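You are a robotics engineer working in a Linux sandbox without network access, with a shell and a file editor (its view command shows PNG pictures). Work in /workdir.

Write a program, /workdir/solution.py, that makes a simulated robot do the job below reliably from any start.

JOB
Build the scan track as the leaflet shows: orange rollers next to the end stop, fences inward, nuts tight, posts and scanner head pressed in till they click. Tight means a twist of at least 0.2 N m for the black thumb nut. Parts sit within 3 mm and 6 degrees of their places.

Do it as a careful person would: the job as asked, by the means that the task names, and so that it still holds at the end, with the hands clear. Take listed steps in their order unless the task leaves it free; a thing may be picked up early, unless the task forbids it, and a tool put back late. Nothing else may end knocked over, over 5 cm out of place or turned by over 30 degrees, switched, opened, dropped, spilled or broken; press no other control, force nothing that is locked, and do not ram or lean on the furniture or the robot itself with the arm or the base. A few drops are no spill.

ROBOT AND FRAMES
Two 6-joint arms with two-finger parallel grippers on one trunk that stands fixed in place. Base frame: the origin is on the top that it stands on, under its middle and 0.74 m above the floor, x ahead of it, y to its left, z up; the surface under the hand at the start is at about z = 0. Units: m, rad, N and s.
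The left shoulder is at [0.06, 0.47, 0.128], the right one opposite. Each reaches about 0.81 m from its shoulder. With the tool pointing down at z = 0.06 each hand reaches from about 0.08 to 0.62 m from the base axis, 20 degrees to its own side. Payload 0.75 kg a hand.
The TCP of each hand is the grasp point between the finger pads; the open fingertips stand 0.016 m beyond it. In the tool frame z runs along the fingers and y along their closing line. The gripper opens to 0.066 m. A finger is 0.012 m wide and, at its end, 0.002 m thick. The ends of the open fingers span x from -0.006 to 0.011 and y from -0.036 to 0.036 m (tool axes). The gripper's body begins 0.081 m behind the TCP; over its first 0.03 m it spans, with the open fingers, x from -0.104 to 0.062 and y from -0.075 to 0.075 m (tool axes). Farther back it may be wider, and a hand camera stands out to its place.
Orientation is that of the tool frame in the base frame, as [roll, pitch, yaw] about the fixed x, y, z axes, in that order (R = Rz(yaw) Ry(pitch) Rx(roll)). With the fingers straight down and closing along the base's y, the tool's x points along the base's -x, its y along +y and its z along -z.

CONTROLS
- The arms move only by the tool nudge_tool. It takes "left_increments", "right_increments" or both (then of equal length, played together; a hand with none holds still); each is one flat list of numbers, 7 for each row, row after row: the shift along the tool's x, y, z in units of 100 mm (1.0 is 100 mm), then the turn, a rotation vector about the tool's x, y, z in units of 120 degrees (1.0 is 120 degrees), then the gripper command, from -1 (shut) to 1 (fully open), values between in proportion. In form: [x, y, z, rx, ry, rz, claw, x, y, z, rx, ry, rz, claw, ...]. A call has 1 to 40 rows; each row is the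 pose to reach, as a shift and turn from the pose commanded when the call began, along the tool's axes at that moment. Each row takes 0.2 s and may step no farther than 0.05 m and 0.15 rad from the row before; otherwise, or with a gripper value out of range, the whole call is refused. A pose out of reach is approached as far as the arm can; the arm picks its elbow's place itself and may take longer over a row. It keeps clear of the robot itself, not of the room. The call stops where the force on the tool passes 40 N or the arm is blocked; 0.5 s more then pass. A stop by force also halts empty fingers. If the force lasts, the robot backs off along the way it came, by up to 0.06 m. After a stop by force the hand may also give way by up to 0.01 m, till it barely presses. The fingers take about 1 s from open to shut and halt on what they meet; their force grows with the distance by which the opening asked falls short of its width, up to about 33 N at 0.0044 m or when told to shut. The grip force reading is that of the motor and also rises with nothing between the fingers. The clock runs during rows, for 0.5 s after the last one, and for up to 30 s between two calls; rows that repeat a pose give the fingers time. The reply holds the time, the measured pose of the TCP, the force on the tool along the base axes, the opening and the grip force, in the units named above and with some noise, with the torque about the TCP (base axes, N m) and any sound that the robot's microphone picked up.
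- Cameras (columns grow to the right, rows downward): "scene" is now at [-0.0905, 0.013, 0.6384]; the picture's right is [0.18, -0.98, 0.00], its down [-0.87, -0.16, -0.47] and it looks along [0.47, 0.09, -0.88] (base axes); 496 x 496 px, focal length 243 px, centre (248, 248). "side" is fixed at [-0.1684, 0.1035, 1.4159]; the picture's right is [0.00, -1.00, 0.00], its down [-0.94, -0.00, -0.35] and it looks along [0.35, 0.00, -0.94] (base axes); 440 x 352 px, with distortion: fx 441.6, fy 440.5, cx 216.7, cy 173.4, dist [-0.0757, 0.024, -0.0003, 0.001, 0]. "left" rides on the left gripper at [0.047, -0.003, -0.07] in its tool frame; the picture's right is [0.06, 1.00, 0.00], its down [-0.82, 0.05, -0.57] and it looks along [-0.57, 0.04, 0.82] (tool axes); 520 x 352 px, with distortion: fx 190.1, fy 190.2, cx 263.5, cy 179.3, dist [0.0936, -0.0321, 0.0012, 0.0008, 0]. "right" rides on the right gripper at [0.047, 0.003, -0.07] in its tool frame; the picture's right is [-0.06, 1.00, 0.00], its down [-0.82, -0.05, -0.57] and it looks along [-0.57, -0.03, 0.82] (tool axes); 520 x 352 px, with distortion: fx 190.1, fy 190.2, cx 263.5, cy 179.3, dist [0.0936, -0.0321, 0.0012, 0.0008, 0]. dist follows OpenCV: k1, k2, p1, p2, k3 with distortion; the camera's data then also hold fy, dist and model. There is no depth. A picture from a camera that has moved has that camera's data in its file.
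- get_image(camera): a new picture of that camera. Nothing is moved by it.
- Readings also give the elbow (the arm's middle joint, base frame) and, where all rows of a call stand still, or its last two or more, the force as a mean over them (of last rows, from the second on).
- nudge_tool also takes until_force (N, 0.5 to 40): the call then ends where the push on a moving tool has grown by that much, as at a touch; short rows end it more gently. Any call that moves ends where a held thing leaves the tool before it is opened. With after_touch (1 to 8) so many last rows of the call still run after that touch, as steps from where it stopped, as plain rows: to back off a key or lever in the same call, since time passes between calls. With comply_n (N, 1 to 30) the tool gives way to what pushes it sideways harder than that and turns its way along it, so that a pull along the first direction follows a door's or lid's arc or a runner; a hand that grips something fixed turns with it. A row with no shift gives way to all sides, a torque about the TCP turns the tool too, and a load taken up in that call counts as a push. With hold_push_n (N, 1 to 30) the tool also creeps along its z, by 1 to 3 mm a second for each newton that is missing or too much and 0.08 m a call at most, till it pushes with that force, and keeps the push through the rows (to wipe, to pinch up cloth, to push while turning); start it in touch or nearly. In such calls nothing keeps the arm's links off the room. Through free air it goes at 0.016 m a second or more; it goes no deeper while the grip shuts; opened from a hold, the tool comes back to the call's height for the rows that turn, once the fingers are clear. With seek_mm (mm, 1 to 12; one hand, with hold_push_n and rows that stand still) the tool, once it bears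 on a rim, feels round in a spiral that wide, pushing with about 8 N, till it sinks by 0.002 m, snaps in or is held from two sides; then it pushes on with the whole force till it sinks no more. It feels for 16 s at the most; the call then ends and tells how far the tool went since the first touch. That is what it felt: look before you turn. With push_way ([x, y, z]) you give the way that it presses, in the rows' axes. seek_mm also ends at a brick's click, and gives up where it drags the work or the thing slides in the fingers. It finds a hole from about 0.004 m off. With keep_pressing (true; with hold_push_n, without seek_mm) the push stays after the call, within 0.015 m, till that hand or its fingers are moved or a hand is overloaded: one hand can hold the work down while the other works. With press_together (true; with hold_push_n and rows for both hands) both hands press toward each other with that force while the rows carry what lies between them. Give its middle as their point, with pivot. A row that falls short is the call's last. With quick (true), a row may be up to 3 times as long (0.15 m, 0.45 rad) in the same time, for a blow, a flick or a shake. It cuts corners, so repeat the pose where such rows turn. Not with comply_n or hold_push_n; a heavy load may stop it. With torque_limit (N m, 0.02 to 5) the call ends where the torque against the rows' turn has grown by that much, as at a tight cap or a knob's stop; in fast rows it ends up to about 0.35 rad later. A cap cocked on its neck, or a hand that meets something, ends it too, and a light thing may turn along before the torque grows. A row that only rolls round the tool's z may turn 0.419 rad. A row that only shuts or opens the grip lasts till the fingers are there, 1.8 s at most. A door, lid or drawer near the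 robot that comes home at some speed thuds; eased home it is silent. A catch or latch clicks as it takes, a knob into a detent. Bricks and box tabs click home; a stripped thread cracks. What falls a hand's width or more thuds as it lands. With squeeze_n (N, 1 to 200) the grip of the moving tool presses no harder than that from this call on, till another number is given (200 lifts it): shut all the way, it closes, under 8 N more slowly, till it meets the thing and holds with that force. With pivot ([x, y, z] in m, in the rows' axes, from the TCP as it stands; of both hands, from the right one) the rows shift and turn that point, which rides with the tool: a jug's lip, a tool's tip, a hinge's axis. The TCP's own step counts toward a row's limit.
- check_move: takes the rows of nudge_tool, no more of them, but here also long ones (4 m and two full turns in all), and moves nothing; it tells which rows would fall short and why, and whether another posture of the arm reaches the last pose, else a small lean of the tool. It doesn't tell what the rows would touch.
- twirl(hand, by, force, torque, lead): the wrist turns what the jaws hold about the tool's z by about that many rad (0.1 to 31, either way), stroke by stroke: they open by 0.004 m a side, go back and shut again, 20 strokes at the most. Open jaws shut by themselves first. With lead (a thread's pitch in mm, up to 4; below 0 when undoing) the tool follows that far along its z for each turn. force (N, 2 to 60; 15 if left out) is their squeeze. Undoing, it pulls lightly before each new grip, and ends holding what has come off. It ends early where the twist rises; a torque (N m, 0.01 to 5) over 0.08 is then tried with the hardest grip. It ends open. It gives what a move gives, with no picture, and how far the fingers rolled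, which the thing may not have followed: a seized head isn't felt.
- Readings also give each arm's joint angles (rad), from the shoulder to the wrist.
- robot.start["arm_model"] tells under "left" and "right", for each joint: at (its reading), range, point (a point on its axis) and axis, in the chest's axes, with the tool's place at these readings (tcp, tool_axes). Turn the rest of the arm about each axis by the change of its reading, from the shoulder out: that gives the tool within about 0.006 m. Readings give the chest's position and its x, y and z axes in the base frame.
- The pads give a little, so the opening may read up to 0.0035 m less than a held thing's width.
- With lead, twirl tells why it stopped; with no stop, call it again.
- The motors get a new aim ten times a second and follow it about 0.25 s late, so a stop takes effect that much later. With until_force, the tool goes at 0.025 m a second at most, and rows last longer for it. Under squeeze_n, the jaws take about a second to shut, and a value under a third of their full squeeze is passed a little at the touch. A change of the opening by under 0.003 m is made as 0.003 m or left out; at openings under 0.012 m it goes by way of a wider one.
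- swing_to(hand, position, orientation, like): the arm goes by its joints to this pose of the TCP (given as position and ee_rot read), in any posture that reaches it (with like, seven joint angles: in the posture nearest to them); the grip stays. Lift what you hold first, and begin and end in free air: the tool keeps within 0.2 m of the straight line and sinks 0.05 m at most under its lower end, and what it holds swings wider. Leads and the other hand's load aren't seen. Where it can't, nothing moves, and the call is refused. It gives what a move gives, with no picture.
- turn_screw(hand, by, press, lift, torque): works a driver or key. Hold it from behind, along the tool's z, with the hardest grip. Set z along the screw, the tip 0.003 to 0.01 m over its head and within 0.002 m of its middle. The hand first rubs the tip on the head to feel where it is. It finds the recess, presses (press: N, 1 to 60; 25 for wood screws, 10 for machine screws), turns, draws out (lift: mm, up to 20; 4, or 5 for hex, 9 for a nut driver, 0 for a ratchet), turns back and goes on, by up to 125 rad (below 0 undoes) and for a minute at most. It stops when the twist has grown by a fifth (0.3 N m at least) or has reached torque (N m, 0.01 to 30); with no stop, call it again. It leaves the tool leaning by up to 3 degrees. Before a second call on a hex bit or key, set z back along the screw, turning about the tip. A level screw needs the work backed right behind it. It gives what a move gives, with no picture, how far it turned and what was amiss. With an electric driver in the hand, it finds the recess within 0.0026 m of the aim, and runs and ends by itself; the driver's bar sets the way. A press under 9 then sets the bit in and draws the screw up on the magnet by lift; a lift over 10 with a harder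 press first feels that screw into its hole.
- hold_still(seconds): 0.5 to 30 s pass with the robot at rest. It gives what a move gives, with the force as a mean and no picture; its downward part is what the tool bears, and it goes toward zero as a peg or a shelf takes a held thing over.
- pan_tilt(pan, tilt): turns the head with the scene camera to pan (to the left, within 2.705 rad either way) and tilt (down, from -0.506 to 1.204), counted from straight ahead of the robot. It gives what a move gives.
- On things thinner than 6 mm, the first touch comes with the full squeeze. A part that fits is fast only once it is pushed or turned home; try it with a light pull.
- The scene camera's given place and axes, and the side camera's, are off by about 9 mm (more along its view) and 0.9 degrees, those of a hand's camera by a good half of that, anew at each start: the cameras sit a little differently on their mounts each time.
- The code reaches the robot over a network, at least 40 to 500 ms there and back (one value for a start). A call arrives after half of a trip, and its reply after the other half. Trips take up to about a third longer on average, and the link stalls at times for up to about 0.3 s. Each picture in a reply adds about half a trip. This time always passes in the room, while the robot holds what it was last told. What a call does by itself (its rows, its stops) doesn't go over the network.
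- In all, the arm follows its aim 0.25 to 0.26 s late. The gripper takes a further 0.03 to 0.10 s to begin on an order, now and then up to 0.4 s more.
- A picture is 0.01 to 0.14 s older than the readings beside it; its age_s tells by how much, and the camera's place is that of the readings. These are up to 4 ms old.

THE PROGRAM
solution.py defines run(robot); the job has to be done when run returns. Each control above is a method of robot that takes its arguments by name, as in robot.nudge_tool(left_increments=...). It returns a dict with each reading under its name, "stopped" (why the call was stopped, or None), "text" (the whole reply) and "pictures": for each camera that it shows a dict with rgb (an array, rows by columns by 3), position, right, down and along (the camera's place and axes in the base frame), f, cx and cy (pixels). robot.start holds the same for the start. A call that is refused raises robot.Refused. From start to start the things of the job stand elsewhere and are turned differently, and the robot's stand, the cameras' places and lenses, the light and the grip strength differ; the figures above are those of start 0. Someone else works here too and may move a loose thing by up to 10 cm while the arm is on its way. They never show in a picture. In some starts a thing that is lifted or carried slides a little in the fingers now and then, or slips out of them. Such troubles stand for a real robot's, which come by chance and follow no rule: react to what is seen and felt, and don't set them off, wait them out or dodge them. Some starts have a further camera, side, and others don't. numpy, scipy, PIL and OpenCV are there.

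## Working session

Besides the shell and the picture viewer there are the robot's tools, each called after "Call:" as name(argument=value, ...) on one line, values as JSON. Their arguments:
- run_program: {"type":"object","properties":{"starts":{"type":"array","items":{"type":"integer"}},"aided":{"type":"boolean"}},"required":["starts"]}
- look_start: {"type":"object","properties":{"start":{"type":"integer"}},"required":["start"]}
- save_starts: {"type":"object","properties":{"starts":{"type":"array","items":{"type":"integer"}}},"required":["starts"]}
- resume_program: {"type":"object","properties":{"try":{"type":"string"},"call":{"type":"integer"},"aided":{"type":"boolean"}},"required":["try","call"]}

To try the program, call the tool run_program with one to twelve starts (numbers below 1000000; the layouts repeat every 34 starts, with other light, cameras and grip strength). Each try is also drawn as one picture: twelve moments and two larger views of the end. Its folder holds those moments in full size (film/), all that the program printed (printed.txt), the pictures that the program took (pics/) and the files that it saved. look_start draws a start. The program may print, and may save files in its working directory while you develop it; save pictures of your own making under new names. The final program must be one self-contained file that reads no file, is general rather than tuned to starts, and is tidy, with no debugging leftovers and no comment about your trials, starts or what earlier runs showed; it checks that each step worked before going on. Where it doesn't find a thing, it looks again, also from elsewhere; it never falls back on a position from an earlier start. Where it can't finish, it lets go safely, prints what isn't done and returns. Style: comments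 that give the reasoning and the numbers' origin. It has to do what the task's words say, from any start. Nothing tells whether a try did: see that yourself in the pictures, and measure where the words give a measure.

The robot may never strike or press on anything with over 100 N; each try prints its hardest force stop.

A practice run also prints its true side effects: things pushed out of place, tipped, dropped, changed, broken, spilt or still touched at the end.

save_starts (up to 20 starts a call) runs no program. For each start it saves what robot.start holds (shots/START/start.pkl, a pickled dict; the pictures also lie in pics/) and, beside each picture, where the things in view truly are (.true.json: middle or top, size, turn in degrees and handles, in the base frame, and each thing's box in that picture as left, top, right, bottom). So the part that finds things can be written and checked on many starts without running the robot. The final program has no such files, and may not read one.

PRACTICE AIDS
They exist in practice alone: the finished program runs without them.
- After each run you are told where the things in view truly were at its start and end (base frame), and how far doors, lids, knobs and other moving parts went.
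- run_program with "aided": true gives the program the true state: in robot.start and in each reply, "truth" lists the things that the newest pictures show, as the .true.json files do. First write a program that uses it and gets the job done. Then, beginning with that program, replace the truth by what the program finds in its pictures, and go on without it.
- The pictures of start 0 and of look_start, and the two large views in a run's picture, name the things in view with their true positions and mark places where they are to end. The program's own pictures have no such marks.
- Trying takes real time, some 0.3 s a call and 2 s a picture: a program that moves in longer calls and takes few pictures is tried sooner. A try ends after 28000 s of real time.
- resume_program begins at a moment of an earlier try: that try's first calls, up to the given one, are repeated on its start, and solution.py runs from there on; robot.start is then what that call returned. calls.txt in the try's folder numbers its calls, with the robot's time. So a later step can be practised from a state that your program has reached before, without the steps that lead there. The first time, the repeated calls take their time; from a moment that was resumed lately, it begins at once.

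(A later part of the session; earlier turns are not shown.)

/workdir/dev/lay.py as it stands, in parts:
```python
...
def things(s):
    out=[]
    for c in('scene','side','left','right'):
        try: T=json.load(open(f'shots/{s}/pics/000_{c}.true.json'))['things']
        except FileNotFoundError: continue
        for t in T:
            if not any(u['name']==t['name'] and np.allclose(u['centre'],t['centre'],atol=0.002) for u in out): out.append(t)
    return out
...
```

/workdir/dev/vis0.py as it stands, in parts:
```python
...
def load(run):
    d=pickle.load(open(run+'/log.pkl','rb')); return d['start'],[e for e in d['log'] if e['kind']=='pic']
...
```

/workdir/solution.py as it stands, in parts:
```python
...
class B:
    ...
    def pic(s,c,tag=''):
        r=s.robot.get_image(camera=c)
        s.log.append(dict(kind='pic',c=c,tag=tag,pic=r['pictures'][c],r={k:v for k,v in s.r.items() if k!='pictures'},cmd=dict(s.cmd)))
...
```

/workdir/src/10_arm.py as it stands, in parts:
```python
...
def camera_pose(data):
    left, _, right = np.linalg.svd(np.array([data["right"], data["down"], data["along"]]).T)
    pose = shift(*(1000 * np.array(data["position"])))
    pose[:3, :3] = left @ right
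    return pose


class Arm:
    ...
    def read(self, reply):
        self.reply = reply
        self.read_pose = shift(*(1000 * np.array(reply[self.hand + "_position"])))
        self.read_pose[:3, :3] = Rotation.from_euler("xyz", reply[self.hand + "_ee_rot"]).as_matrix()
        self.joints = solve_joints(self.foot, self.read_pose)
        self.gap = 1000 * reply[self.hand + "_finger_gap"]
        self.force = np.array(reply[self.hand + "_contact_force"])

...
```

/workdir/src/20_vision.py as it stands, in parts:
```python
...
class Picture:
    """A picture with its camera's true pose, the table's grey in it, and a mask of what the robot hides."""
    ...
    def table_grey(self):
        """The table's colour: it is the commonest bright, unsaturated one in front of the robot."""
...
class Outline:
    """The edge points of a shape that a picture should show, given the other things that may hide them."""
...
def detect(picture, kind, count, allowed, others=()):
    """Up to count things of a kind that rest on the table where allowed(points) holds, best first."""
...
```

```bash
cd /workdir && cat src/30_kit.py; cat dev/lay.py
```

```text
# ----------------------------------------------------------------------------------- the kit
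# All sizes were measured on the parts, by fitting these shapes to calibrated pictures.

SLOTS = -159 + 48 * np.arange(7)        # the rollers' pockets along the frame; +x is the end stop's end
STOP_SLOT, MIDDLE = 169, -15            # the rails and the posts' ears are centred on MIDDLE
WALL_TOP, WALL_LINE, EAR_TOP, EAR_LINE = 40, 76, 27.5, 106
STUDS = lattice((MIDDLE - 120, MIDDLE + 120), (-WALL_LINE, WALL_LINE))
TRAY_PLACES = 46 * np.arange(-3, 4)
RAIL_BASE, POST_SHOULDER, BEAM_SOCKET, STAND_TOP = 5, 114.5, 16, 19.5
HALF_TURNS = turn(Z, [0, np.pi])
ALL_ROUND = turn(Z, np.arange(24) * 15 * DEG)


class Kind:
    """What all things of one kind share."""

    has_ends = False            # whether a half turn makes a difference
    rests = [np.eye(4)]         # how it can lie on the table
    alike = np.eye(4)[None]     # turns that leave it the same
    least_found = 0.12          # scores below which it counts as not found, or not measured
    least_fit = 0.25

    def __init__(self, name, **traits):
        self.name, self.shape, self.patches = name, Shape(), []
        vars(self).update(traits)

    def paint(self, colour, weight, *axes):
        """Points that show a colour, or with a negative weight, points around it that do not."""
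        self.patches.append((colour, weight, lattice(*axes) if len(axes) == 3 else axes[0]))

    def overlap(self, pose, others):
        """Whether the middles of other poses lie within this one's outline, seen from above."""
        half = np.max([np.abs(middle) + half + radius for middle, half, radius in self.shape.blocks], 0)
        offset = (others[..., :3, 3] - pose[:3, 3]) * [1, 1, 0]
        return (np.abs(offset @ pose[:3, :3]) < half + 5).all(-1)


def circle(radius, height, count=12):
    angles = np.arange(count) * 2 * np.pi / count
    return np.c_[radius * np.cos(angles), radius * np.sin(angles), np.full(count, height)]


def grasps(places, tilts, depth=0.0, yaw=0.0):
    """Tool poses in a part's frame: over each place, tilted about the closing line, held off by depth."""
    return np.array([shift(*place) @ turn(Z, yaw) @ turn(Y, tilt * DEG) @ DOWN @ shift(z=-depth)
                     for place in places for tilt in tilts])


def make_frame():
    kind = Kind("frame", has_ends=True, least_found=0.2, least_fit=0.3)
    shape, top = kind.shape, WALL_TOP
    for x in (-185, 185):
        shape.line((x, -64, 1.5), (x, 64, 1.5))
        shape.line((x, -88, 0), (x, 88, 0))
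    shape.block((-185, -88, 0), (185, 88, 2))
    for side in (1, -1):
        inner, line, outer = 64 * side, WALL_LINE * side, 88 * side
        shape.solid(lattice((-185, 185), (line, outer), (0, top)))
        shape.block((-185, inner, 0), (185, outer, top))
        shape.line((-185, outer, 0), (-185, outer, top), (185, outer, top), (185, outer, 0), (-185, outer, 0))
        for x in (-185, 185):
            shape.line((x, outer, top), (x, inner, top), (x, inner, 1.5))
        last, last_lip = -185, -185
        for x, half, bottom in [(x, 4.4, 29) for x in SLOTS] + [(STOP_SLOT, 3.5, 3)]:
            lip = half + 2      # each pocket's mouth has a 2 mm chamfer
            tooth = ((last, 0), (last, top - 2), (last_lip, top), (x - lip, top), (x - half, top - 2), (x - half, 0))
            shape.solid([(u, y, z) for y in (inner, line) for u, z in tooth])
            shape.solid(lattice((x - half, x + half), (inner, line), (0, bottom)))
            shape.line((last_lip, inner, top), (x - lip, inner, top), (x - lip, line, top), (x + lip, line, top), (x + lip, inner, top))
            shape.line((x - half, line, top - 2), (x - half, inner, top - 2), (x - half, inner, bottom),
                       (x + half, inner, bottom), (x + half, inner, top - 2), (x + half, line, top - 2))
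            last, last_lip = x + half, x + lip
        shape.solid(lattice((last_lip, 185), (inner, line), (0, top)))
        shape.line((last_lip, inner, top), (185, inner, top))
        shape.box((MIDDLE - 16, outer, 0), (MIDDLE + 16, 122 * side, EAR_TOP))
        shape.ring((MIDDLE, EAR_LINE * side, EAR_TOP), 5)
    for x, y in STUDS:
        shape.rod((x, y, top), 3, 14.5)
    kind.paint("blue", 1, spread(-175, 175, 35), (-80, -40, 0, 40, 80), [2])
    kind.paint("blue", -0.5, (-205, 205), spread(-60, 60, 30), [0])
    return kind


def make_roller(colour):
    """Its axis is x. It is held a little off its middle, so that the hand's camera sees one end."""
    kind = Kind(colour + " roller", rests=[shift(z=14)], width=28, spare=9, rise=25, first_touch=11)
    kind.shape.rod((-60.5, 0, 0), 14, 121, X)
    kind.shape.rod((-74.5, 0, 0), 3.8, 149, X)
    kind.paint(colour, 1, spread(-54, 54, 12), (-7, 0, 7), [0])
    kind.alike = (HALF_TURNS[:, None] @ turn(X, np.arange(-25, 26, 5) * DEG)).reshape(-1, 4, 4)
    kind.grasps = grasps(lattice((-25, -12, 0, 15, 28), [0], [0]), range(-25, 26, 5), depth=6)
    kind.best_grasp = (-15, 0, 0)
    return kind


def make_stop():
    kind = Kind("end stop", alike=HALF_TURNS, width=20, spare=14, rise=45, first_touch=38)
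    kind.shape.box((-10, -61.25, 0), (10, 61.25, 66))
    for side in (1, -1):
        kind.shape.box((-3, 61.25 * side, 1.5), (3, 74.5 * side, 38))
    kind.paint("red", 1, (-7, 7), spread(-56, 56, 16), spread(6, 62, 14))
    kind.grasps = grasps(lattice([0], (-35, -15, 0, 15, 35), [56]), range(-40, 41, 5), yaw=np.pi / 2)
    kind.best_grasp = (0, -15, 56)
    return kind


def make_rail():
    """Its length is x; the fence stands on the +y edge and is what the fingers hold."""
    kind = Kind("rail", has_ends=True, width=6, spare=16, rise=25, first_touch=15)
    shape = kind.shape
    shape.box((-165, -12, 0), (165, 12, RAIL_BASE))
    for x in (-120, 120):
        shape.ring((x, 0, RAIL_BASE), 4.5)
    fence = ((-85, RAIL_BASE), (-70, 30), (70, 30), (85, RAIL_BASE))
    for y in (6, 12):
        shape.line(*[(x, y, z) for x, z in fence])
    shape.solid([(x, y, z) for x, z in fence for y in (6, 12)])
    shape.block((-80, 6, 0), (80, 12, 30))
    kind.paint("yellow", 0.6, spread(-158, 158, 20), (-7, 7), [3])
    kind.paint("yellow", 0.4, spread(-65, 65, 13), [9], (15, 26))
    one_way = grasps(lattice(range(-60, 61, 20), [9], [26]), range(-35, 36, 5))
    kind.grasps = np.r_[one_way, one_way @ turn(Z, np.pi)]
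    kind.best_grasp = (0, 9, 26)
    return kind


def make_nut():
    kind = Kind("nut", alike=ALL_ROUND, width=25.5, spare=14, rise=20, first_touch=10)
    kind.shape.rod((0, 0, 0), 12.8, 13)
    kind.shape.ring((0, 0, 13), 3.9)
    kind.paint("black", 1, np.r_[circle(8, 11), circle(8, 3)])
    kind.paint("black", -1, circle(26, 6))
    kind.grasps = grasps([(0, 0, 18)], range(-30, 31, 10))
    kind.best_grasp = (0, 0, 18)
    return kind


def make_post():
    """Its origin is where it bears on the stand or the ear; a peg lies below, the beam's pin on top."""
    kind = Kind("post", alike=ALL_ROUND, width=16, spare=18, rise=28, first_touch=18, least_fit=0.15)
    kind.shape.rod((0, 0, 0), 8, POST_SHOULDER)
    kind.shape.rod((0, 0, POST_SHOULDER), 4.8, 14, rims=(1,))
    kind.paint("steel", 1, [0], [0], spread(5, 110, 8))
    kind.grasps = grasps([(0, 0, 85)], range(-60, 61, 5))
    kind.best_grasp = (0, 0, 85)
    return kind


def make_beam():
    kind = Kind("beam", alike=HALF_TURNS, width=32, spare=14, rise=22, first_touch=16)
    kind.shape.box((-122, -16, 0), (122, 16, 10))
    kind.shape.rod((0, 0, 10), 12.5, BEAM_SOCKET - 10)
    kind.shape.ring((0, 0, BEAM_SOCKET), 8)
    for x in (-EAR_LINE, EAR_LINE):
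        kind.shape.ring((x, 0, 10), 5.5)
    kind.paint("black", 1, np.r_[spread(-116, -24, 13), spread(24, 116, 13)], (-10, 10), [6])
    kind.paint("black", -1, spread(-130, 130, 26), (-30, 30), [5])
    kind.grasps = grasps(lattice(range(-60, 61, 20), [0], [18]), range(-40, 41, 5))
    kind.best_grasp = (0, 0, 18)
    return kind


def make_head():
    """Its origin is where it bears on the stand or the socket; its spigot lies below."""
    kind = Kind("scanner head", alike=ALL_ROUND, width=42, spare=14, rise=22, first_touch=14)
    kind.shape.rod((0, 0, 0), 21, 27.5)
    kind.shape.ring((0, 0, 29.5), 8.3)
    kind.paint("green", 0.5, circle(3, 30, 6))
    kind.paint("white", 0.5, circle(15, 27))
    kind.grasps = grasps([(0, 0, 14)], range(-55, 56, 5), depth=5)
    kind.best_grasp = (0, 0, 14)
    return kind


def make_tray(filled):
    """The rollers' tray; its length is x. It is looked for with its rollers in it."""
    kind = Kind("tray")
    for side in (1, -1):
        kind.shape.box((-158, 64 * side, 0), (158, 78 * side, 26))
    for x in TRAY_PLACES if filled else ():
        kind.shape.rod((x, -60.5, 24), 14, 121, Y)
    kind.paint("wood", 1, spread(-150, 150, 15), (-71, 71), [22])
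    kind.paint("table", -0.6, spread(-150, 150, 23), (-50, 0, 50), [15])
    return kind


def make_stand(filled):
    """The stand of the posts and the scanner head; its length is y. It is looked for with them in it."""
    kind = Kind("stand")
    kind.shape.box((-22, -80, 0), (22, 80, STAND_TOP))
    kind.paint("wood", 0.7, (-17, 17), (-74, -48, -36, 36, 48, 74), [12])
    kind.paint("wood", -0.7, (-55, 55), spread(-80, 80, 40), [10])
    if filled:
        kind.shape.rod((0, 0, STAND_TOP), 21, 27.5)
        kind.shape.ring((0, 0, STAND_TOP + 29.5), 8.3)
        for y in (-62, 62):
            kind.shape.rod((0, y, STAND_TOP), 8, POST_SHOULDER, rims=())
        kind.paint("green", 0.3, circle(3, STAND_TOP + 30, 6))
    return kind


def make_leaflet():
    """An A3 sheet that leans back by 30 degrees; z runs up the sheet and +x into its prop."""
    kind = Kind("leaflet", rests=[turn(Y, 30 * DEG)], least_found=0.05)
    kind.shape.line((0, -210, 0), (0, -210, 297), (0, 210, 297), (0, 210, 0), (0, -210, 0))
    for z in (96, 181, 266):
        kind.shape.line((0, -203, z), (0, 203, z))
    for y in (-101, 0, 101):
        kind.shape.line((0, y, 96), (0, y, 266))
    kind.shape.block((0, -210, 0), (100, 210, 297))
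    kind.paint("blue", 0.5, [0], (125, 145, 165), (212, 224))       # the frame, drawn in the first step
    kind.paint("red", 0.25, [0], [-183], (225, 235))                # the end stop, in the fourth
    kind.paint("yellow", 0.25, [0], (-110, -135, -160), (22, 60))   # the rails, in the last view
    return kind


FRAME, STEEL, ORANGE, STOP = make_frame(), make_roller("steel"), make_roller("orange"), make_stop()
RAIL, NUT, POST, BEAM, HEAD = make_rail(), make_nut(), make_post(), make_beam(), make_head()
TRAY, FULL_TRAY, STAND, FULL_STAND = make_tray(False), make_tray(True), make_stand(False), make_stand(True)
LEAFLET = make_leaflet()

# A finger's cross-sections, from pictures at several openings: z, x from and to, and thickness.
FINGER = np.array([(15, -2, 9.5, 2), (-12, -9, 15, 12), (-40, -17, 21.5, 23), (-48, -20, 28, 25),
                   (-61, -23, 26, 25), (-68, -23, 22, 25)])


def finger_solids(gap):
    return [np.array([(x, side * (gap / 2 + y), z) for z, low, high, thickness in pair
                      for x in (low, high) for y in (max(0, -0.07 * z), thickness)])
            for side in (1, -1) for pair in zip(FINGER[:-1], FINGER[1:])]
import json,numpy as np,glob
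def things(s):
    out=[]
    for c in('scene','side','left','right'):
        try: T=json.load(open(f'shots/{s}/pics/000_{c}.true.json'))['things']
        except FileNotFoundError: continue
        for t in T:
            if not any(u['name']==t['name'] and np.allclose(u['centre'],t['centre'],atol=0.002) for u in out): out.append(t)
    return out
if __name__=='__main__':
  L=np.array([0.06,0.47]);R=np.array([0.06,-0.47])
  for s in range(34):
    T=things(s); g=lambda n:[t for t in T if n in t['name']]
    F=g('frame')[0]; c=np.array(F['centre'][:2]); a=np.radians(F['yaw']); M=np.array([[np.cos(a),-np.sin(a)],[np.sin(a),np.cos(a)]])
    f=lambda x,y:c+M@[x,y]; d=lambda p:'%2.0f/%2.0f'%(100*np.linalg.norm(p-L),100*np.linalg.norm(p-R))
    ro=np.array([t['centre'][:2] for t in g('roller')]); st=np.array([ro[:,0].min()+0.193,ro[0,1]-0.62])
    print('%2d (%.2f %5.2f %4.0f)'%(s,*c,F['yaw']),'s0',d(f(-.159,0)),'s4',d(f(.033,0)),'s5',d(f(.081,0)),'s6',d(f(.129,0)),'E',d(f(.169,0)),'stop',*[d(np.array(t['centre'][:2])) for t in g('end stop')],'ear',d(f(-.015,.106)),d(f(-.015,-.106)),'stand',d(st),'beam',*[d(np.array(t['centre'][:2])) for t in g('beam')],'rail',*[d(np.array(t['centre'][:2])) for t in g('rail')],'ro',d(ro[ro[:,0].argmin()]),d(ro[ro[:,0].argmax()]))
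```

View /workdir/start0/pics/000_scene.png

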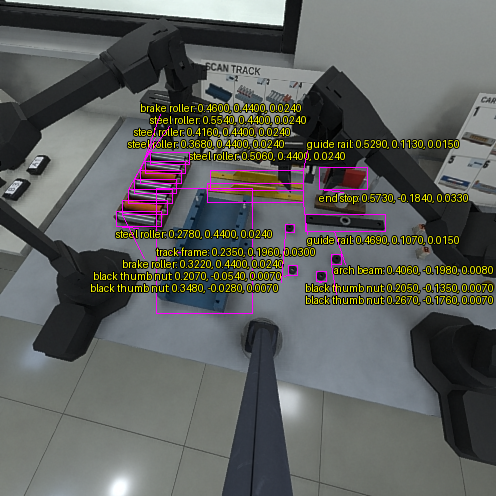

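```bash
cd /workdir && cat dev/vis0.py | head -60; cat dev/k6.py; cat solution.py; ls view; ls runs/004_start0/pics | head -50; cat shots/0/pics/000_scene.true.json | head -c 1500
```

```text
import numpy as np, cv2, pickle
from scipy.spatial.transform import Rotation as Rot
from scipy.optimize import least_squares
def T_(p=(0,0,0),R=None):
    T=np.eye(4); T[:3,3]=p
    if R is not None: T[:3,:3]=R
    return T
def rv(w): return cv2.Rodrigues(np.array(w,float))[0]
def Rz(a): return rv([0,0,a])
def ex(x): return T_(x[:3],rv(x[3:6]))
def lg(T): return np.r_[T[:3,3],Rot.from_matrix(T[:3,:3]).as_rotvec()]
def inv(T): return T_(-T[:3,:3].T@T[:3,3],T[:3,:3].T)
def ap(T,P): return np.asarray(P)@T[:3,:3].T+T[:3,3]
def tool(r,h): return T_(r[h+'_position'],Rot.from_euler('xyz',r[h+'_ee_rot']).as_matrix())
class Pic:
    def __init__(s,d):
        s.rgb=d['rgb']; s.h,s.w=s.rgb.shape[:2]
        R=np.array([d['right'],d['down'],d['along']]).T; u,_,v=np.linalg.svd(R)
        s.T=T_(d['position'],u@v); s.f=np.array([d['f'],d.get('fy',d['f'])]); s.c=np.array([d['cx'],d['cy']])
        s.k=np.array(d.get('dist',np.zeros(5)),float)
        s.sm=cv2.GaussianBlur(np.sqrt(s.rgb.astype(np.float32)*255),(0,0),0.7)
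    def px(s,P):
        z=np.maximum(P[...,2],1e-3); x=P[...,0]/z; y=P[...,1]/z; r=np.minimum(x*x+y*y,3.0); k=s.k
        g=1+k[0]*r+k[1]*r*r
        return np.stack([x*g+2*k[2]*x*y+k[3]*(r+2*x*x),y*g+k[2]*(r+2*y*y)+2*k[3]*x*y],-1)*s.f+s.c-0.5*s.half
    half=0
    def ray(s,uv):
        uv=np.asarray(uv,float); t=(uv-s.c)/s.f; n=t.copy()
        for _ in range(20):
            n+=(uv-s.px(np.concatenate([n,np.ones(n.shape[:-1]+(1,))],-1)))/s.f*0.9
        return np.concatenate([n,np.ones(n.shape[:-1]+(1,))],-1)
class Shape:
    def __init__(s): s.segs=[]; s.circ=[]; s.cyls=[]; s.sol=[]
    def line(s,*P,closed=False):
        P=list(P)+([P[0]] if closed else [])
        for a,b in zip(P[:-1],P[1:]): s.segs.append((np.array(a,float),np.array(b,float)))
    def solid_box(s,lo,hi):
        lo,hi=np.minimum(lo,hi),np.maximum(lo,hi)
        s.sol.append((np.r_[np.eye(3),-np.eye(3)],np.r_[hi,-lo]))
    def solid_pts(s,P):
        from scipy.spatial import ConvexHull
        e=np.unique(np.round(ConvexHull(P).equations,7),axis=0); s.sol.append((e[:,:3],-e[:,3]))
    def box(s,lo,hi):
        s.solid_box(lo,hi); (a,b,c),(d,e,f)=lo,hi
        for z in(c,f): s.line((a,b,z),(d,b,z),(d,e,z),(a,e,z),closed=True)
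        for x in(a,d):
            for y in(b,e): s.line((x,y,c),(x,y,f))
    def circle(s,c,r,ax=2): s.circ.append((np.array(c,float),r,ax))
    def cyl(s,c,r,l,ax=2,rims=(1,1),solid=True):
        c=np.array(c,float); e=np.eye(3)[ax]; s.cyls.append((c,r,l,ax))
        for k in(0,1):
            if rims[k]: s.circle(c+e*l*k,r,ax)
        if solid:
            a=np.arange(16)*np.pi/8; n=np.cos(a)[:,None]*np.eye(3)[(ax+1)%3]+np.sin(a)[:,None]*np.eye(3)[(ax+2)%3]
            s.sol.append((np.r_[n,[e],[-e]],np.r_[n@c+r*0.98,e@c+l,-e@c]))
    def points(s,eye,counts=None,step=0.003):
        P=[];D=[];C=[];it=iter(counts) if counts is not None else None
        def cnt(l):
            n=next(it) if it else max(2,int(l/step)); C.append(n); return n
        segs=list(s.segs)
from kin0 import *
D=pickle.load(open('dev/cal.pkl','rb'))
G=dict(off=[0.05]*6,cam=[0.005]*3+[0.008]*3,base=[0.005]*3,tilt=[0.008]*2,sag=[0.005,0.005,0.015,0.015],ln=[0.002]*3,gain=[0.01]*6,bl=[0.003]*6,lat=[0.002]*4,tw=[0.005]*4,ecc=[0.005]*12,blg=[0.005]*4)
def mod(h,q,x,M,sg):
    t=torques(q); q=q+x['off']+np.r_[0,x['sag'],0]*t+x['gain']*(q-[0,0,1.3,0,1.5,0])+x['bl']*sg+x['ecc'][:6]*np.sin(q)+x['ecc'][6:]*np.cos(q)+np.r_[0,x['blg'],0]*np.tanh(t/0.05); dl=x['ln']; la=x['lat']; tw=x['tw']
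    T=T_(np.array((0.06,0.47*SIDE[h],0.128))+x['base'],rv([*x['tilt'],0])@Rz(q[0]))@T_((la[0],la[1],0),rv([tw[0],0,0])@Ry(q[1]))@T_((0.05955+dl[0],0,0.3+dl[1]),rv([tw[1],0,tw[2]])@Ry(q[2]))@T_((0,0,0.3+dl[2]),Rz(q[3]))@T_((la[2],la[3],0),rv([tw[3],0,0])@Ry(q[4])@Rz(q[5]))@T_((0,0,0.1997))
    return T@M@ex(x['cam'])
def cal(h,Q,Ts,M,Tw,use,SG):
    def full(y):
        x={k:np.zeros(len(v)) for k,v in G.items()}; i=0
        for k in use: x[k]=y[i:i+len(G[k])]*G[k]; i+=len(G[k])
        return x
    def res(y):
        x=full(y); r=[]
        for q,T,sg in zip(Q,Ts,SG):
            d=lg(inv(Tw)@mod(h,q,x,M,sg)@T); r.append(np.r_[d[:3]*1e3,np.degrees(d[3:])*2.5]/0.3)
        return np.r_[np.ravel(r),y]
    s=least_squares(res,np.zeros(sum(len(G[k]) for k in use)),method='lm'); return full(s.x),s.fun[:6*len(Q)].reshape(-1,6)*0.3/[1,1,1,2.5,2.5,2.5]
if __name__=='__main__':
 for extra in([],['tilt'],['tilt','sag'],['tilt','ln'],['tilt','gain'],['tilt','bl'],['tilt','lat'],['tilt','tw'],['tilt','ecc'],['tilt','blg']):
    R=[];X=[]
    for (s,h),(Q,Ts,M,Tw) in D.items():
        x,r=cal(h,Q,Ts,M,Tw,['off','cam','base']+extra,np.sign(np.diff(np.r_[[Q[0]],Q],axis=0))); R.append(r)
        if extra: X.append(x[extra[-1]]*1e3)
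    print(extra,np.sqrt((np.concatenate(R)**2).mean(0)),np.array([np.sqrt((r[:,:3]**2).sum(1).mean()) for r in R]))
    if X and len(X[0])<7: print('    ',' '.join(str(np.round(a,1)) for a in X))
import numpy as np, time, pickle, os, sys
from scipy.spatial.transform import Rotation as Rot
def Rm(r): return Rot.from_euler('xyz',r).as_matrix()
def down(yaw,pitch=0,roll=0):
    return Rot.from_euler('z',yaw).as_matrix()@Rot.from_euler('y',-pitch).as_matrix()@Rot.from_euler('x',roll).as_matrix()@np.diag([-1.,1,-1])
class B:
    def __init__(s,robot):
        s.robot=robot; s.r=robot.start; s.log=[]; s.start=robot.start
        s.cmd={h:(np.array(s.r[h+'_position']),Rm(s.r[h+'_ee_rot'])) for h in('left','right')}
        s.g={'left':1,'right':1}
    def rows(s,h,poses,**kw):
        p0,R0=s.cmd[h]; rows=[]
        for p,R in poses: rows+=list(R0.T@(p-p0)*10)+list(Rot.from_matrix(R0.T@R).as_rotvec()/(2*np.pi/3))+[s.g[h]]
        r=s.robot.nudge_tool(**{h+'_increments':[float(x) for x in rows]},**kw)
        s.r=r; s.cmd[h]=poses[-1]
        s.log.append(dict(kind='move',h=h,cmd=s.cmd[h],r={k:v for k,v in r.items() if k!='pictures'}))
        if r['stopped']: print('STOP',r['stopped'])
        return r
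    def go(s,h,p,R,g=None,hold=1,**kw):
        if g is not None: s.g[h]=g
        p=np.array(p,float);p0,R0=s.cmd[h]
        w=Rot.from_matrix(R0.T@R).as_rotvec()
        n=int(max(np.linalg.norm(p-p0)/0.04,np.linalg.norm(w)/0.13))+1
        ps=[(p0+(p-p0)*i/n,R0@Rot.from_rotvec(w*i/n).as_matrix()) for i in range(1,n+1)]
        return s.rows(h,ps+[ps[-1]]*hold,**kw)
    def pic(s,c,tag=''):
        r=s.robot.get_image(camera=c)
        s.log.append(dict(kind='pic',c=c,tag=tag,pic=r['pictures'][c],r={k:v for k,v in s.r.items() if k!='pictures'},cmd=dict(s.cmd)))
    def save(s):
        pickle.dump(dict(start=s.start,log=s.log),open('log.pkl','wb'))
def rv(w): return Rot.from_rotvec(w).as_matrix()
def Rz(a): return rv([0,0,a])
def Ry(a): return rv([0,a,0])
def T_(p=(0,0,0),R=np.eye(3)):
    T=np.eye(4); T[:3,3]=p; T[:3,:3]=R; return T
SIDE={'left':1,'right':-1}
def fk(h,q):
    return T_(np.array((0.06,0.47*SIDE[h],0.128)),Rz(q[0])@Ry(q[1]))@T_((0.05955,0,0.3),Ry(q[2]))@T_((0,0,0.3),Rz(q[3])@Ry(q[4])@Rz(q[5]))@T_((0,0,0.1997))
def ik(h,T):
    w=T[:3,3]-0.1997*T[:3,2]-(0.06,0.47*SIDE[h],0.128); q0=np.arctan2(w[1],w[0]); r=np.hypot(w[0],w[1]); L1=np.hypot(0.05955,0.3); al=np.arctan2(0.05955,0.3)
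    e=np.arccos(np.clip((r*r+w[2]**2-L1**2-0.09)/(2*L1*0.3),-1,1)); q1=np.arctan2(r,w[2])-np.arctan2(0.3*np.sin(e),L1+0.3*np.cos(e))-al; q2=e+al
    M=(Rz(q0)@Ry(q1+q2)).T@T[:3,:3]
    return np.array([q0,q1,q2,np.arctan2(M[1,2],M[0,2]),np.arccos(M[2,2]),np.arctan2(M[2,1],-M[2,0])])

def run(robot):
    np.set_printoptions(suppress=True,precision=2,linewidth=200)
    b=B(robot); rng=np.random.default_rng(0); h='right'
    rd=lambda h:ik(h,T_(b.r[h+'_position'],Rm(b.r[h+'_ee_rot'])))
    def show(tag):
        print(tag,'t',b.r['t'],'lag',np.degrees(ik(h,T_(*b.cmd[h]))-rd(h)),'dp',(b.cmd[h][0]-b.r[h+'_position'])*1e3,'F',b.r[h+'_contact_force'],b.r[h+'_torque'],b.r['stopped'])
    def swing(p,R):
        q=ik(h,T_(p,R)); t=time.time()
        b.r=robot.swing_to(hand=h,position=[float(x) for x in p],orientation=[float(x) for x in Rot.from_matrix(R).as_euler('xyz')],like=[float(x) for x in np.insert(q,2,0)])
        b.cmd[h]=(np.array(p,float),R); b.log.append(dict(kind='move',h=h,cmd=b.cmd[h],r={k:v for k,v in b.r.items() if k!='pictures'})); show('swing')

    try:
        swing((0.36,-0.12,0.2),down(0.6)); q=ik(h,T_(*b.cmd[h])); q0=q.copy()
        def step(d,hold=1):
            nonlocal q
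            q=q+np.radians(d); T=fk(h,q); b.rows(h,[(T[:3,3],T[:3,:3])]*(1+hold)); print(np.degrees(q-q0),np.degrees(rd(h)-q0),b.r[h+'_contact_force'])
        for k in range(4): step(np.zeros(6))
        for j in(0,1,2,4):
            print('joint',j)
            for d in [0.2]*9+[-0.2]*12: step(np.eye(6)[j]*d)
    finally: b.save()
a.png
b.png
c.png
d.png
m0.png
m1.png
m2.png
000_left.json
000_left.png
000_right.json
000_right.png
000_scene.json
000_scene.png
000_side.json
000_side.png
002_scene.json
002_scene.png
004_left.json
004_left.png
006_left.json
006_left.png
009_left.json
009_left.png
011_left.json
011_left.png
013_left.json
013_left.png
015_left.json
015_left.png
018_left.json
018_left.png
020_left.json
020_left.png
022_left.json
022_left.png
025_left.json
025_left.png
027_left.json
027_left.png
030_left.json
030_left.png
032_left.json
032_left.png
034_left.json
034_left.png
037_left.json
037_left.png
039_left.json
039_left.png
041_left.json
041_left.png
044_left.json
044_left.png
046_left.json
046_left.png
049_left.json
049_left.png
{"time_s": 0.0, "things": [{"name": "track frame", "centre": [0.235, 0.196, 0.03], "size": [0.37, 0.244, 0.059], "yaw": -180.0, "tilt": 0, "foot_top_z": [0.0, 0.059], "box": [156, 188, 252, 313]}, {"name": "steel roller", "centre": [0.278, 0.44, 0.024], "size": [0.028, 0.028, 0.149], "yaw": 180.0, "tilt": 90, "foot_top_z": [0.008, 0.04], "box": [116, 211, 161, 226]}, {"name": "steel roller", "centre": [0.368, 0.44, 0.024], "size": [0.028, 0.028, 0.149], "yaw": 0.0, "tilt": 90, "foot_top_z": [0.008, 0.04], "box": [128, 189, 172, 203]}, {"name": "steel roller", "centre": [0.416, 0.44, 0.024], "size": [0.028, 0.028, 0.149], "yaw": 180.0, "tilt": 90, "foot_top_z": [0.008, 0.04], "box": [134, 179, 176, 193]}, {"name": "steel roller",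 "centre": [0.506, 0.44, 0.024], "size": [0.028, 0.028, 0.149], "yaw": 0.0, "tilt": 90, "foot_top_z": [0.008, 0.04], "box": [145, 161, 185, 173]}, {"name": "steel roller", "centre": [0.554, 0.44, 0.024], "size": [0.028, 0.028, 0.149], "yaw": 180.0, "tilt": 90, "foot_top_z": [0.008, 0.04], "box": [150, 152, 189, 164]}, {"name": "brake roller", "centre": [0.322, 0.44, 0.024], "size": [0.028, 0.028, 0.149], "yaw": 0.0, "tilt": 90, "foot_top_z": [0.008, 0.04], "box": [122, 200, 167, 214]}, {"name": "brake roller", "centre": [0.46, 0.44, 0.024], "size": [0.028, 0.028, 0.149], "yaw": 0.0, "tilt": 90, "foot_top_z": [0.008, 0.04], "box": [140, 170, 181, 183]}, {"name": "end stop", "centre": [0.573, -0.184, 0.033], "size": [0.02, 0.149, 0.066], "yaw": -1.0, "ti
```

```bash
cd /workdir && cat > build.py <<'EOF'
#!/usr/bin/env python3
"""build.py [final | extra dev files...]: concatenates src/[0-8]*.py (+ dev hooks) into solution.py"""
import sys,glob
parts=sorted(glob.glob('/workdir/src/[0-8]*.py'))
if sys.argv[1:]!=['final']: parts+=['/workdir/src/90_dev.py']+sys.argv[1:]
text=''.join(open(p).read() for p in parts)
compile(text,'solution.py','exec')
open('/workdir/solution.py','w').write(text)
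print(len(text.splitlines()),'lines')
EOF
cat > dev/h.py <<'EOF'
import glob,pickle,json,sys,time,os
import numpy as np,cv2
np.set_printoptions(suppress=True,precision=2,linewidth=200)
for _p in sorted(glob.glob('/workdir/src/[0-8]*.py')): exec(compile(open(_p).read(),_p,'exec'),globals())
sys.path.insert(0,'/workdir/dev')
from lay import things
class Fake:
    class Refused(Exception): pass
    def __init__(s,start): s.start=start
def shot(s): return pickle.load(open(f'/workdir/shots/{s}/start.pkl','rb'))
def canvas(pic,scale=3,hide=False):
    im=pic.rgb.copy()
    if hide: im[pic.hidden]=im[pic.hidden]//2+np.array([60,0,60],np.uint8)
    return cv2.resize(np.ascontiguousarray(im[...,::-1]),None,fx=scale,fy=scale,interpolation=cv2.INTER_CUBIC)
def dots(im,px,scale=3,col=(0,255,0),r=1):
    for u,v in px:
        x,y=int(round((u+.5)*scale-.5)),int(round((v+.5)*scale-.5))
        if 0<=x<im.shape[1] and 0<=y<im.shape[0]: im[y:y+r,x:x+r]=col
def draw(im,pic,kind,pose,scale=3,col=(0,255,0),others=(),r=2):
    dots(im,Outline(pic,kind.shape,pose,others).pixels,scale,col,r)
def crop(im,scale,x0,y0,x1,y1): return im[y0*scale:y1*scale,x0*scale:x1*scale]
def tile(ims,cols):
    h=max(i.shape[0] for i in ims);w=max(i.shape[1] for i in ims)
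    ims=[np.pad(i,((0,h-i.shape[0]),(0,w-i.shape[1]),(0,0))) for i in ims]
    while len(ims)%cols: ims.append(np.zeros_like(ims[0]))
    return np.vstack([np.hstack(ims[i:i+cols]) for i in range(0,len(ims),cols)])
def save(im,name='a'): cv2.imwrite(f'/workdir/view/{name}.png',im)
def yaw_of(T): return np.degrees(np.arctan2(T[1,0],T[0,0]))
def show(T): return '(%.1f %.1f %.1f | yaw %.1f tilt %.1f)'%(*T[:3,3],yaw_of(T),np.degrees(np.arccos(np.clip(T[2,2],-1,1))))
EOF
cat > src/90_dev.py <<'EOF'
EOF
cp solution.py dev/exp8.py
cat > dev/t_det.py <<'EOF'
from h import *
ims=[]
for s in map(int,sys.argv[1:]):
    st=shot(s); d=st['pictures']['scene']; pic=Picture(d,camera_pose(d)); pic.grey=pic.table_grey()
    im=canvas(pic,4); T=things(s); print('start',s,pic.grey)
    allowed=lambda p:(p[:,0]>30)&(p[:,0]<800)&(np.abs(p[:,1])<600)
    for kind,n,name in((FRAME,1,'frame'),(FULL_TRAY,1,'roller'),(FULL_STAND,1,'xx'),(RAIL,2,'rail'),(STOP,1,'end stop'),(BEAM,1,'beam'),(NUT,4,'nut'),(LEAFLET,1,'xx')):
        t=time.time(); F=detect(pic,kind,n,allowed); t=time.time()-t
        tr=[1000*np.array(x['centre'][:2]) for x in T if name in x['name']]
        if name=='roller': tr=[np.mean(tr,0)]
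        for f in F:
            draw(im,pic,kind,f.pose,4)
            print('  ',kind.name,show(f.pose),'score %.2f'%f.score,'err',min([f.pose[:2,3]-x for x in tr],key=norm) if tr else '','%.1fs'%t)
        if len(F)<n: print('  ',kind.name,'MISSING',n-len(F))
    ims.append(crop(im,4,80,50,420,330))
save(tile(ims,1))
EOF
python3 dev/t_det.py 0
```

```text
start 0 [117. 124. 129.]
   frame (234.7 189.4 -4.0 | yaw 179.1 tilt 0.4) score 0.54 err [-0.31 -6.57] 2.7s
   tray (402.2 426.7 -1.3 | yaw -1.1 tilt 0.8) score 0.36 err [-12.68 -13.28] 0.8s
   stand (456.0 -187.0 -0.9 | yaw 178.6 tilt 0.2) score 0.55 err  0.4s
   rail (457.9 99.7 -0.3 | yaw -87.1 tilt 0.1) score 0.47 err [-11.07  -7.34] 0.9s
   rail (515.6 96.5 -0.2 | yaw -89.8 tilt 0.1) score 0.40 err [-13.4  -16.47] 0.9s
   end stop (556.9 -191.9 -0.7 | yaw -2.4 tilt 0.2) score 0.29 err [-16.13  -7.86] 0.4s
   beam (393.5 -204.5 -0.2 | yaw 95.0 tilt 0.4) score 0.57 err [-12.52  -6.52] 0.5s
   nut (197.2 -58.0 -0.2 | yaw -20.3 tilt 0.0) score 0.55 err [-9.77 -4.02] 0.4s
   nut (197.5 -139.6 -0.1 | yaw -22.0 tilt 0.0) score 0.47 err [-7.48 -4.64] 0.4s
   nut (254.2 -179.3 -0.1 | yaw 148.3 tilt 0.0) score 0.45 err [-12.78  -3.25] 0.4s
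   nut (336.2 -35.0 -0.1 | yaw 169.6 tilt 0.0) score 0.44 err [-11.75  -7.04] 0.4s
   leaflet (521.1 197.3 -0.6 | yaw -34.7 tilt 30.0) score 0.17 err  0.4s
```

View /workdir/view/a.png

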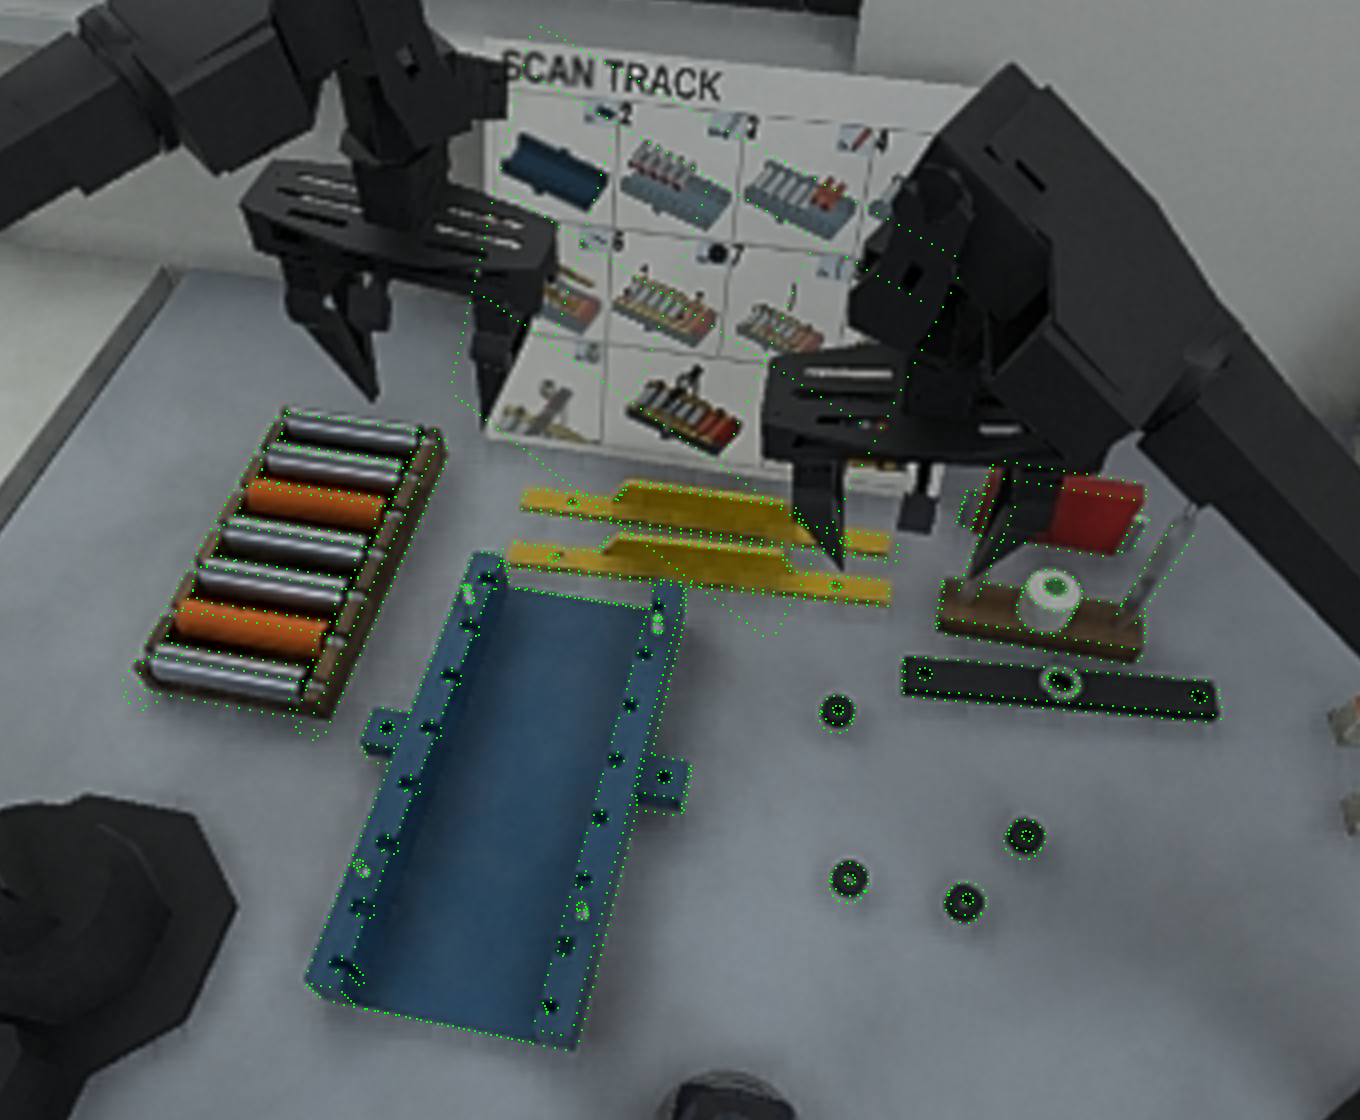

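```bash
cd /workdir && df -h . | tail -1 && cat runs/008_start0/calls.txt | head -8 && cat runs/004_start0/pics/004_left.json && python3 dev/lay.py && python3 - <<'EOF'
import pickle
st=pickle.load(open('/workdir/shots/0/start.pkl','rb'))
print({k:v for k,v in st.items() if k not in('pictures','text','arm_model')})
print({k:v for k,v in st['pictures']['left'].items() if k!='rgb'})
EOF
```

```text
/dev/vda        252G  1.7G   80G   3% /
1 1.4 s swing_to
2 2.5 s nudge_tool
3 3.5 s nudge_tool
4 4.5 s nudge_tool
5 5.5 s nudge_tool
6 6.5 s nudge_tool
7 7.6 s nudge_tool
8 8.6 s nudge_tool
{"position": [0.2997, 0.1972, 0.334], "right": [-0.0433, 0.9984, 0.037], "down": [0.9989, 0.0426, 0.0183], "along": [0.0167, 0.0377, -0.9991], "f": 190.1, "cx": 263.5, "cy": 179.3, "fy": 190.2, "dist": [0.0936, -0.0321, 0.0012, 0.0008, 0], "model": "radial", "age_s": 0.026} 0 (0.23  0.20 -180) s0 43/75 s4 31/68 s5 29/67 s6 28/67 E 27/67 stop 83/59 ear 42/59 25/80 stand 77/50 beam 75/44 rail 55/71 59/75 ro 22/94 49/104
 1 (0.23  0.23  -10) s0 22/72 s4 32/72 s5 36/72 s6 40/73 E 43/74 stop 82/68 ear 22/82 37/61 stand 69/57 beam 66/49 rail 51/80 55/88 ro 23/103 50/112
 2 (0.33 -0.05  -98) s0 47/65 s4 61/47 s5 65/43 s6 70/39 E 73/35 stop 108/56 ear 64/57 52/48 stand 94/42 beam 109/36 rail 72/60 72/66 ro 32/74 54/86
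 3 (0.29  0.05  -93) s0 36/72 s4 51/54 s5 55/49 s6 60/45 E 63/42 stop 91/52 ear 54/63 42/55 stand 83/41 beam 85/34 rail 59/65 62/70 ro 21/83 46/92
 4 (0.36 -0.01  -89) s0 44/68 s4 60/52 s5 64/48 s6 68/45 E 72/42 stop 92/51 ear 62/62 51/51 stand 90/43 beam 102/39 rail 67/64 69/69 ro 28/79 53/91
 5 (0.35  0.04  -90) s0 40/73 s4 55/56 s5 59/52 s6 63/48 E 67/45 stop 100/55 ear 57/66 45/56 stand 86/45 beam 87/37 rail 36/59 65/72 ro 25/84 51/95
 6 (0.33  0.06  -90) s0 37/74 s4 52/56 s5 56/52 s6 60/48 E 64/45 stop 92/60 ear 54/66 43/57 stand 86/45 beam 92/26 rail 62/67 65/72 ro 25/84 51/95
 7 (0.33  0.01  -92) s0 41/70 s4 56/52 s5 60/48 s6 65/44 E 68/41 stop 101/54 ear 59/62 47/53 stand 90/43 beam 93/35 rail 63/65 68/68 ro 28/79 53/91
 8 (0.23 -0.05  -94) s0 40/61 s4 58/43 s5 62/38 s6 67/34 E 70/30 stop 98/44 ear 58/51 50/45 stand 91/32 beam 105/29 rail 63/54 64/60 ro 26/72 46/81
 9 (0.24 -0.03  -86) s0 38/62 s4 57/44 s5 61/40 s6 66/36 E 70/33 stop 87/41 ear 56/54 50/45 stand 86/34 beam 90/25 rail 58/59 66/57 ro 22/77 43/86
10 (0.30  0.14  -90) s0 29/81 s4 44/62 s5 48/58 s6 52/54 E 55/50 stop 81/49 ear 47/71 34/64 stand 74/46 beam 76/37 rail 53/71 55/77 ro 17/93 45/101
11 (0.29  0.10  -92) s0 32/76 s4 47/58 s5 51/54 s6 55/49 E 59/46 stop 85/54 ear 50/67 38/60 stand 79/43 beam 78/18 rail 53/73 58/73 ro 19/88 45/97
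12 (0.23  0.01  -94) s0 35/66 s4 52/47 s5 57/43 s6 61/38 E 65/35 stop 91/46 ear 53/56 45/50 stand 86/34 beam 90/25 rail 59/59 62/62 ro 22/77 43/86
13 (0.20  0.08   95) s0 57/42 s4 38/60 s5 33/65 s6 29/69 E 25/73 stop 86/51 ear 41/53 46/60 stand 79/43 beam 89/32 rail 50/69 58/73 ro 19/88 45/97
14 (0.35 -0.04  -92) s0 46/66 s4 61/49 s5 65/45 s6 70/41 E 73/38 stop 99/54 ear 63/59 52/48 stand 94/42 beam 105/31 rail 68/64 72/66 ro 32/74 54/86
15 (0.28  0.00  -87) s0 38/67 s4 55/50 s5 59/46 s6 64/42 E 68/38 stop 92/57 ear 55/59 47/50 stand 88/39 beam 102/37 rail 64/60 65/66 ro 25/78 48/88
16 (0.36  0.16  -89) s0 33/84 s4 46/67 s5 49/63 s6 53/58 E 57/55 stop 82/55 ear 50/76 36/67 stand 77/50 beam 77/42 rail 56/77 60/80 ro 22/94 49/104
17 (0.22  0.03  -96) s0 33/68 s4 50/49 s5 54/44 s6 59/40 E 62/36 stop 92/56 ear 51/57 42/53 stand 86/45 beam 74/45 rail 59/67 65/69 ro 25/84 51/95
18 (0.30 -0.06  -90) s0 44/62 s4 61/45 s5 66/41 s6 70/37 E 74/34 stop 99/49 ear 62/55 53/45 stand 92/37 beam 92/29 rail 64/60 69/62 ro 28/73 50/84
19 (0.20  0.22   13) s0 28/66 s4 29/72 s5 31/74 s6 34/77 E 37/79 stop 78/61 ear 18/80 38/60 stand 70/50 beam 65/47 rail 48/79 53/81 ro 17/97 44/106
20 (0.36  0.01  -89) s0 42/71 s4 57/54 s5 62/50 s6 66/46 E 70/43 stop 96/59 ear 60/64 48/53 stand 90/43 beam 95/26 rail 70/62 69/69 ro 28/79 53/91
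21 (0.30  0.01  -90) s0 38/68 s4 55/51 s5 59/47 s6 63/43 E 67/39 stop 94/52 ear 56/60 46/51 stand 88/39 beam 105/43 rail 62/61 65/65 ro 25/78 48/88
22 (0.34  0.01  -90) s0 41/70 s4 56/53 s5 61/49 s6 65/45 E 68/42 stop 94/53 ear 58/63 47/52 stand 90/43 beam 89/35 rail 64/65 69/69 ro 28/79 53/91
23 (0.22 -0.07   90) s0 71/29 s4 53/46 s5 48/51 s6 44/55 E 40/59 stop 105/62 ear 56/39 61/47 stand 94/42 beam 94/33 rail 69/54 72/59 ro 32/74 54/86
24 (0.35  0.15  -93) s0 34/83 s4 45/65 s5 49/61 s6 53/57 E 56/53 stop 84/65 ear 50/74 35/67 stand 77/50 beam 94/49 rail 55/80 60/80 ro 22/94 49/104
25 (0.28  0.13  -93) s0 29/80 s4 43/61 s5 47/57 s6 51/52 E 55/49 stop 84/55 ear 46/70 34/64 stand 74/46 beam 76/38 rail 52/74 55/77 ro 17/93 45/101
26 (0.34  0.05  -82) s0 37/72 s4 53/56 s5 58/52 s6 62/49 E 66/46 stop 94/65 ear 55/67 45/54 stand 86/45 beam 90/36 rail 61/71 65/73 ro 25/84 51/95
27 (0.35 -0.04  -89) s0 46/65 s4 62/49 s5 66/45 s6 71/42 E 74/39 stop 105/53 ear 64/60 53/48 stand 94/42 beam 97/35 rail 67/63 71/66 ro 32/74 54/86
28 (0.28 -0.06  -83) s0 42/61 s4 60/44 s5 65/41 s6 70/37 E 74/35 stop 98/47 ear 60/55 54/43 stand 92/37 beam 95/29 rail 65/59 69/62 ro 28/73 50/84
29 (0.26  0.10  -94) s0 30/76 s4 45/57 s5 49/53 s6 53/48 E 57/45 stop 89/53 ear 48/66 36/60 stand 79/43 beam 77/36 rail 51/70 58/70 ro 19/88 45/97
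30 (0.34  0.05  -92) s0 39/74 s4 53/56 s5 57/52 s6 61/48 E 65/44 stop 94/61 ear 56/66 44/57 stand 86/45 beam 82/36 rail 64/67 65/73 ro 25/84 51/95
31 (0.35  0.06  -89) s0 39/74 s4 54/57 s5 58/53 s6 62/50 E 65/47 stop 95/58 ear 56/67 44/57 stand 86/45 beam 105/52 rail 61/71 65/73 ro 25/84 51/95
32 (0.35 -0.06  -90) s0 47/64 s4 63/48 s5 68/44 s6 72/40 E 76/38 stop 107/63 ear 65/58 55/46 stand 94/42 beam 92/35 rail 71/59 70/67 ro 32/74 54/86
33 (0.31  0.10  -86) s0 32/77 s4 47/60 s5 52/56 s6 56/52 E 60/48 stop 90/58 ear 50/69 39/60 stand 81/48 beam 77/41 rail 56/74 61/78 ro 23/89 50/99
{'stopped': None, 't': 0.0, 'left_position': [0.3407, 0.2425, 0.2701], 'left_ee_rot': [3.13, -0.016, 3.138], 'left_contact_force': [0.1, 0.4, -0.1], 'left_torque': [-0.02, 0.0, 0.0], 'left_finger_gap': 0.066, 'left_finger_force': 0.0, 'left_joint angles': [0.681, 0.031, 0.0, 1.393, 0.0, 1.738, 0.677], 'left_elbow': [0.114, 0.4269, 0.4259], 'right_position': [0.2841, -0.0409, 0.2659], 'right_ee_rot': [-3.122, -0.012, -3.133], 'right_contact_force': [0.6, 1.0, 0.3], 'right_torque': [0.02, -0.01, -0.01], 'right_finger_gap': 0.066, 'right_finger_force': 0.0, 'right_joint angles': [1.087, 0.574, 0.0, 0.593, 0.003, 1.997, 1.08], 'right_elbow': [0.1589, -0.2819, 0.3481], 'chest position': [0.0, -0.0, 0.128], 'chest axes': [[1.0, 0.0, 0.0], [0.0, 1.0, 0.0], [0.0, 0.0, 1.0]], 'head pan, tilt': [0.185, 1.077]}
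{'position': array([0.2947, 0.2391, 0.3403]), 'right': array([-0.0567,  0.9983,  0.014 ]), 'down': array([0.8262, 0.0391, 0.562 ]), 'along': array([ 0.5606,  0.0434, -0.827 ]), 'f': 190.1, 'cx': 263.5, 'cy': 179.3, 'fy': 190.2, 'dist': array([ 0.0936, -0.0321,  0.0012,  0.0008,  0.    ]), 'model': 'radial', 'age_s': 0.046}
```

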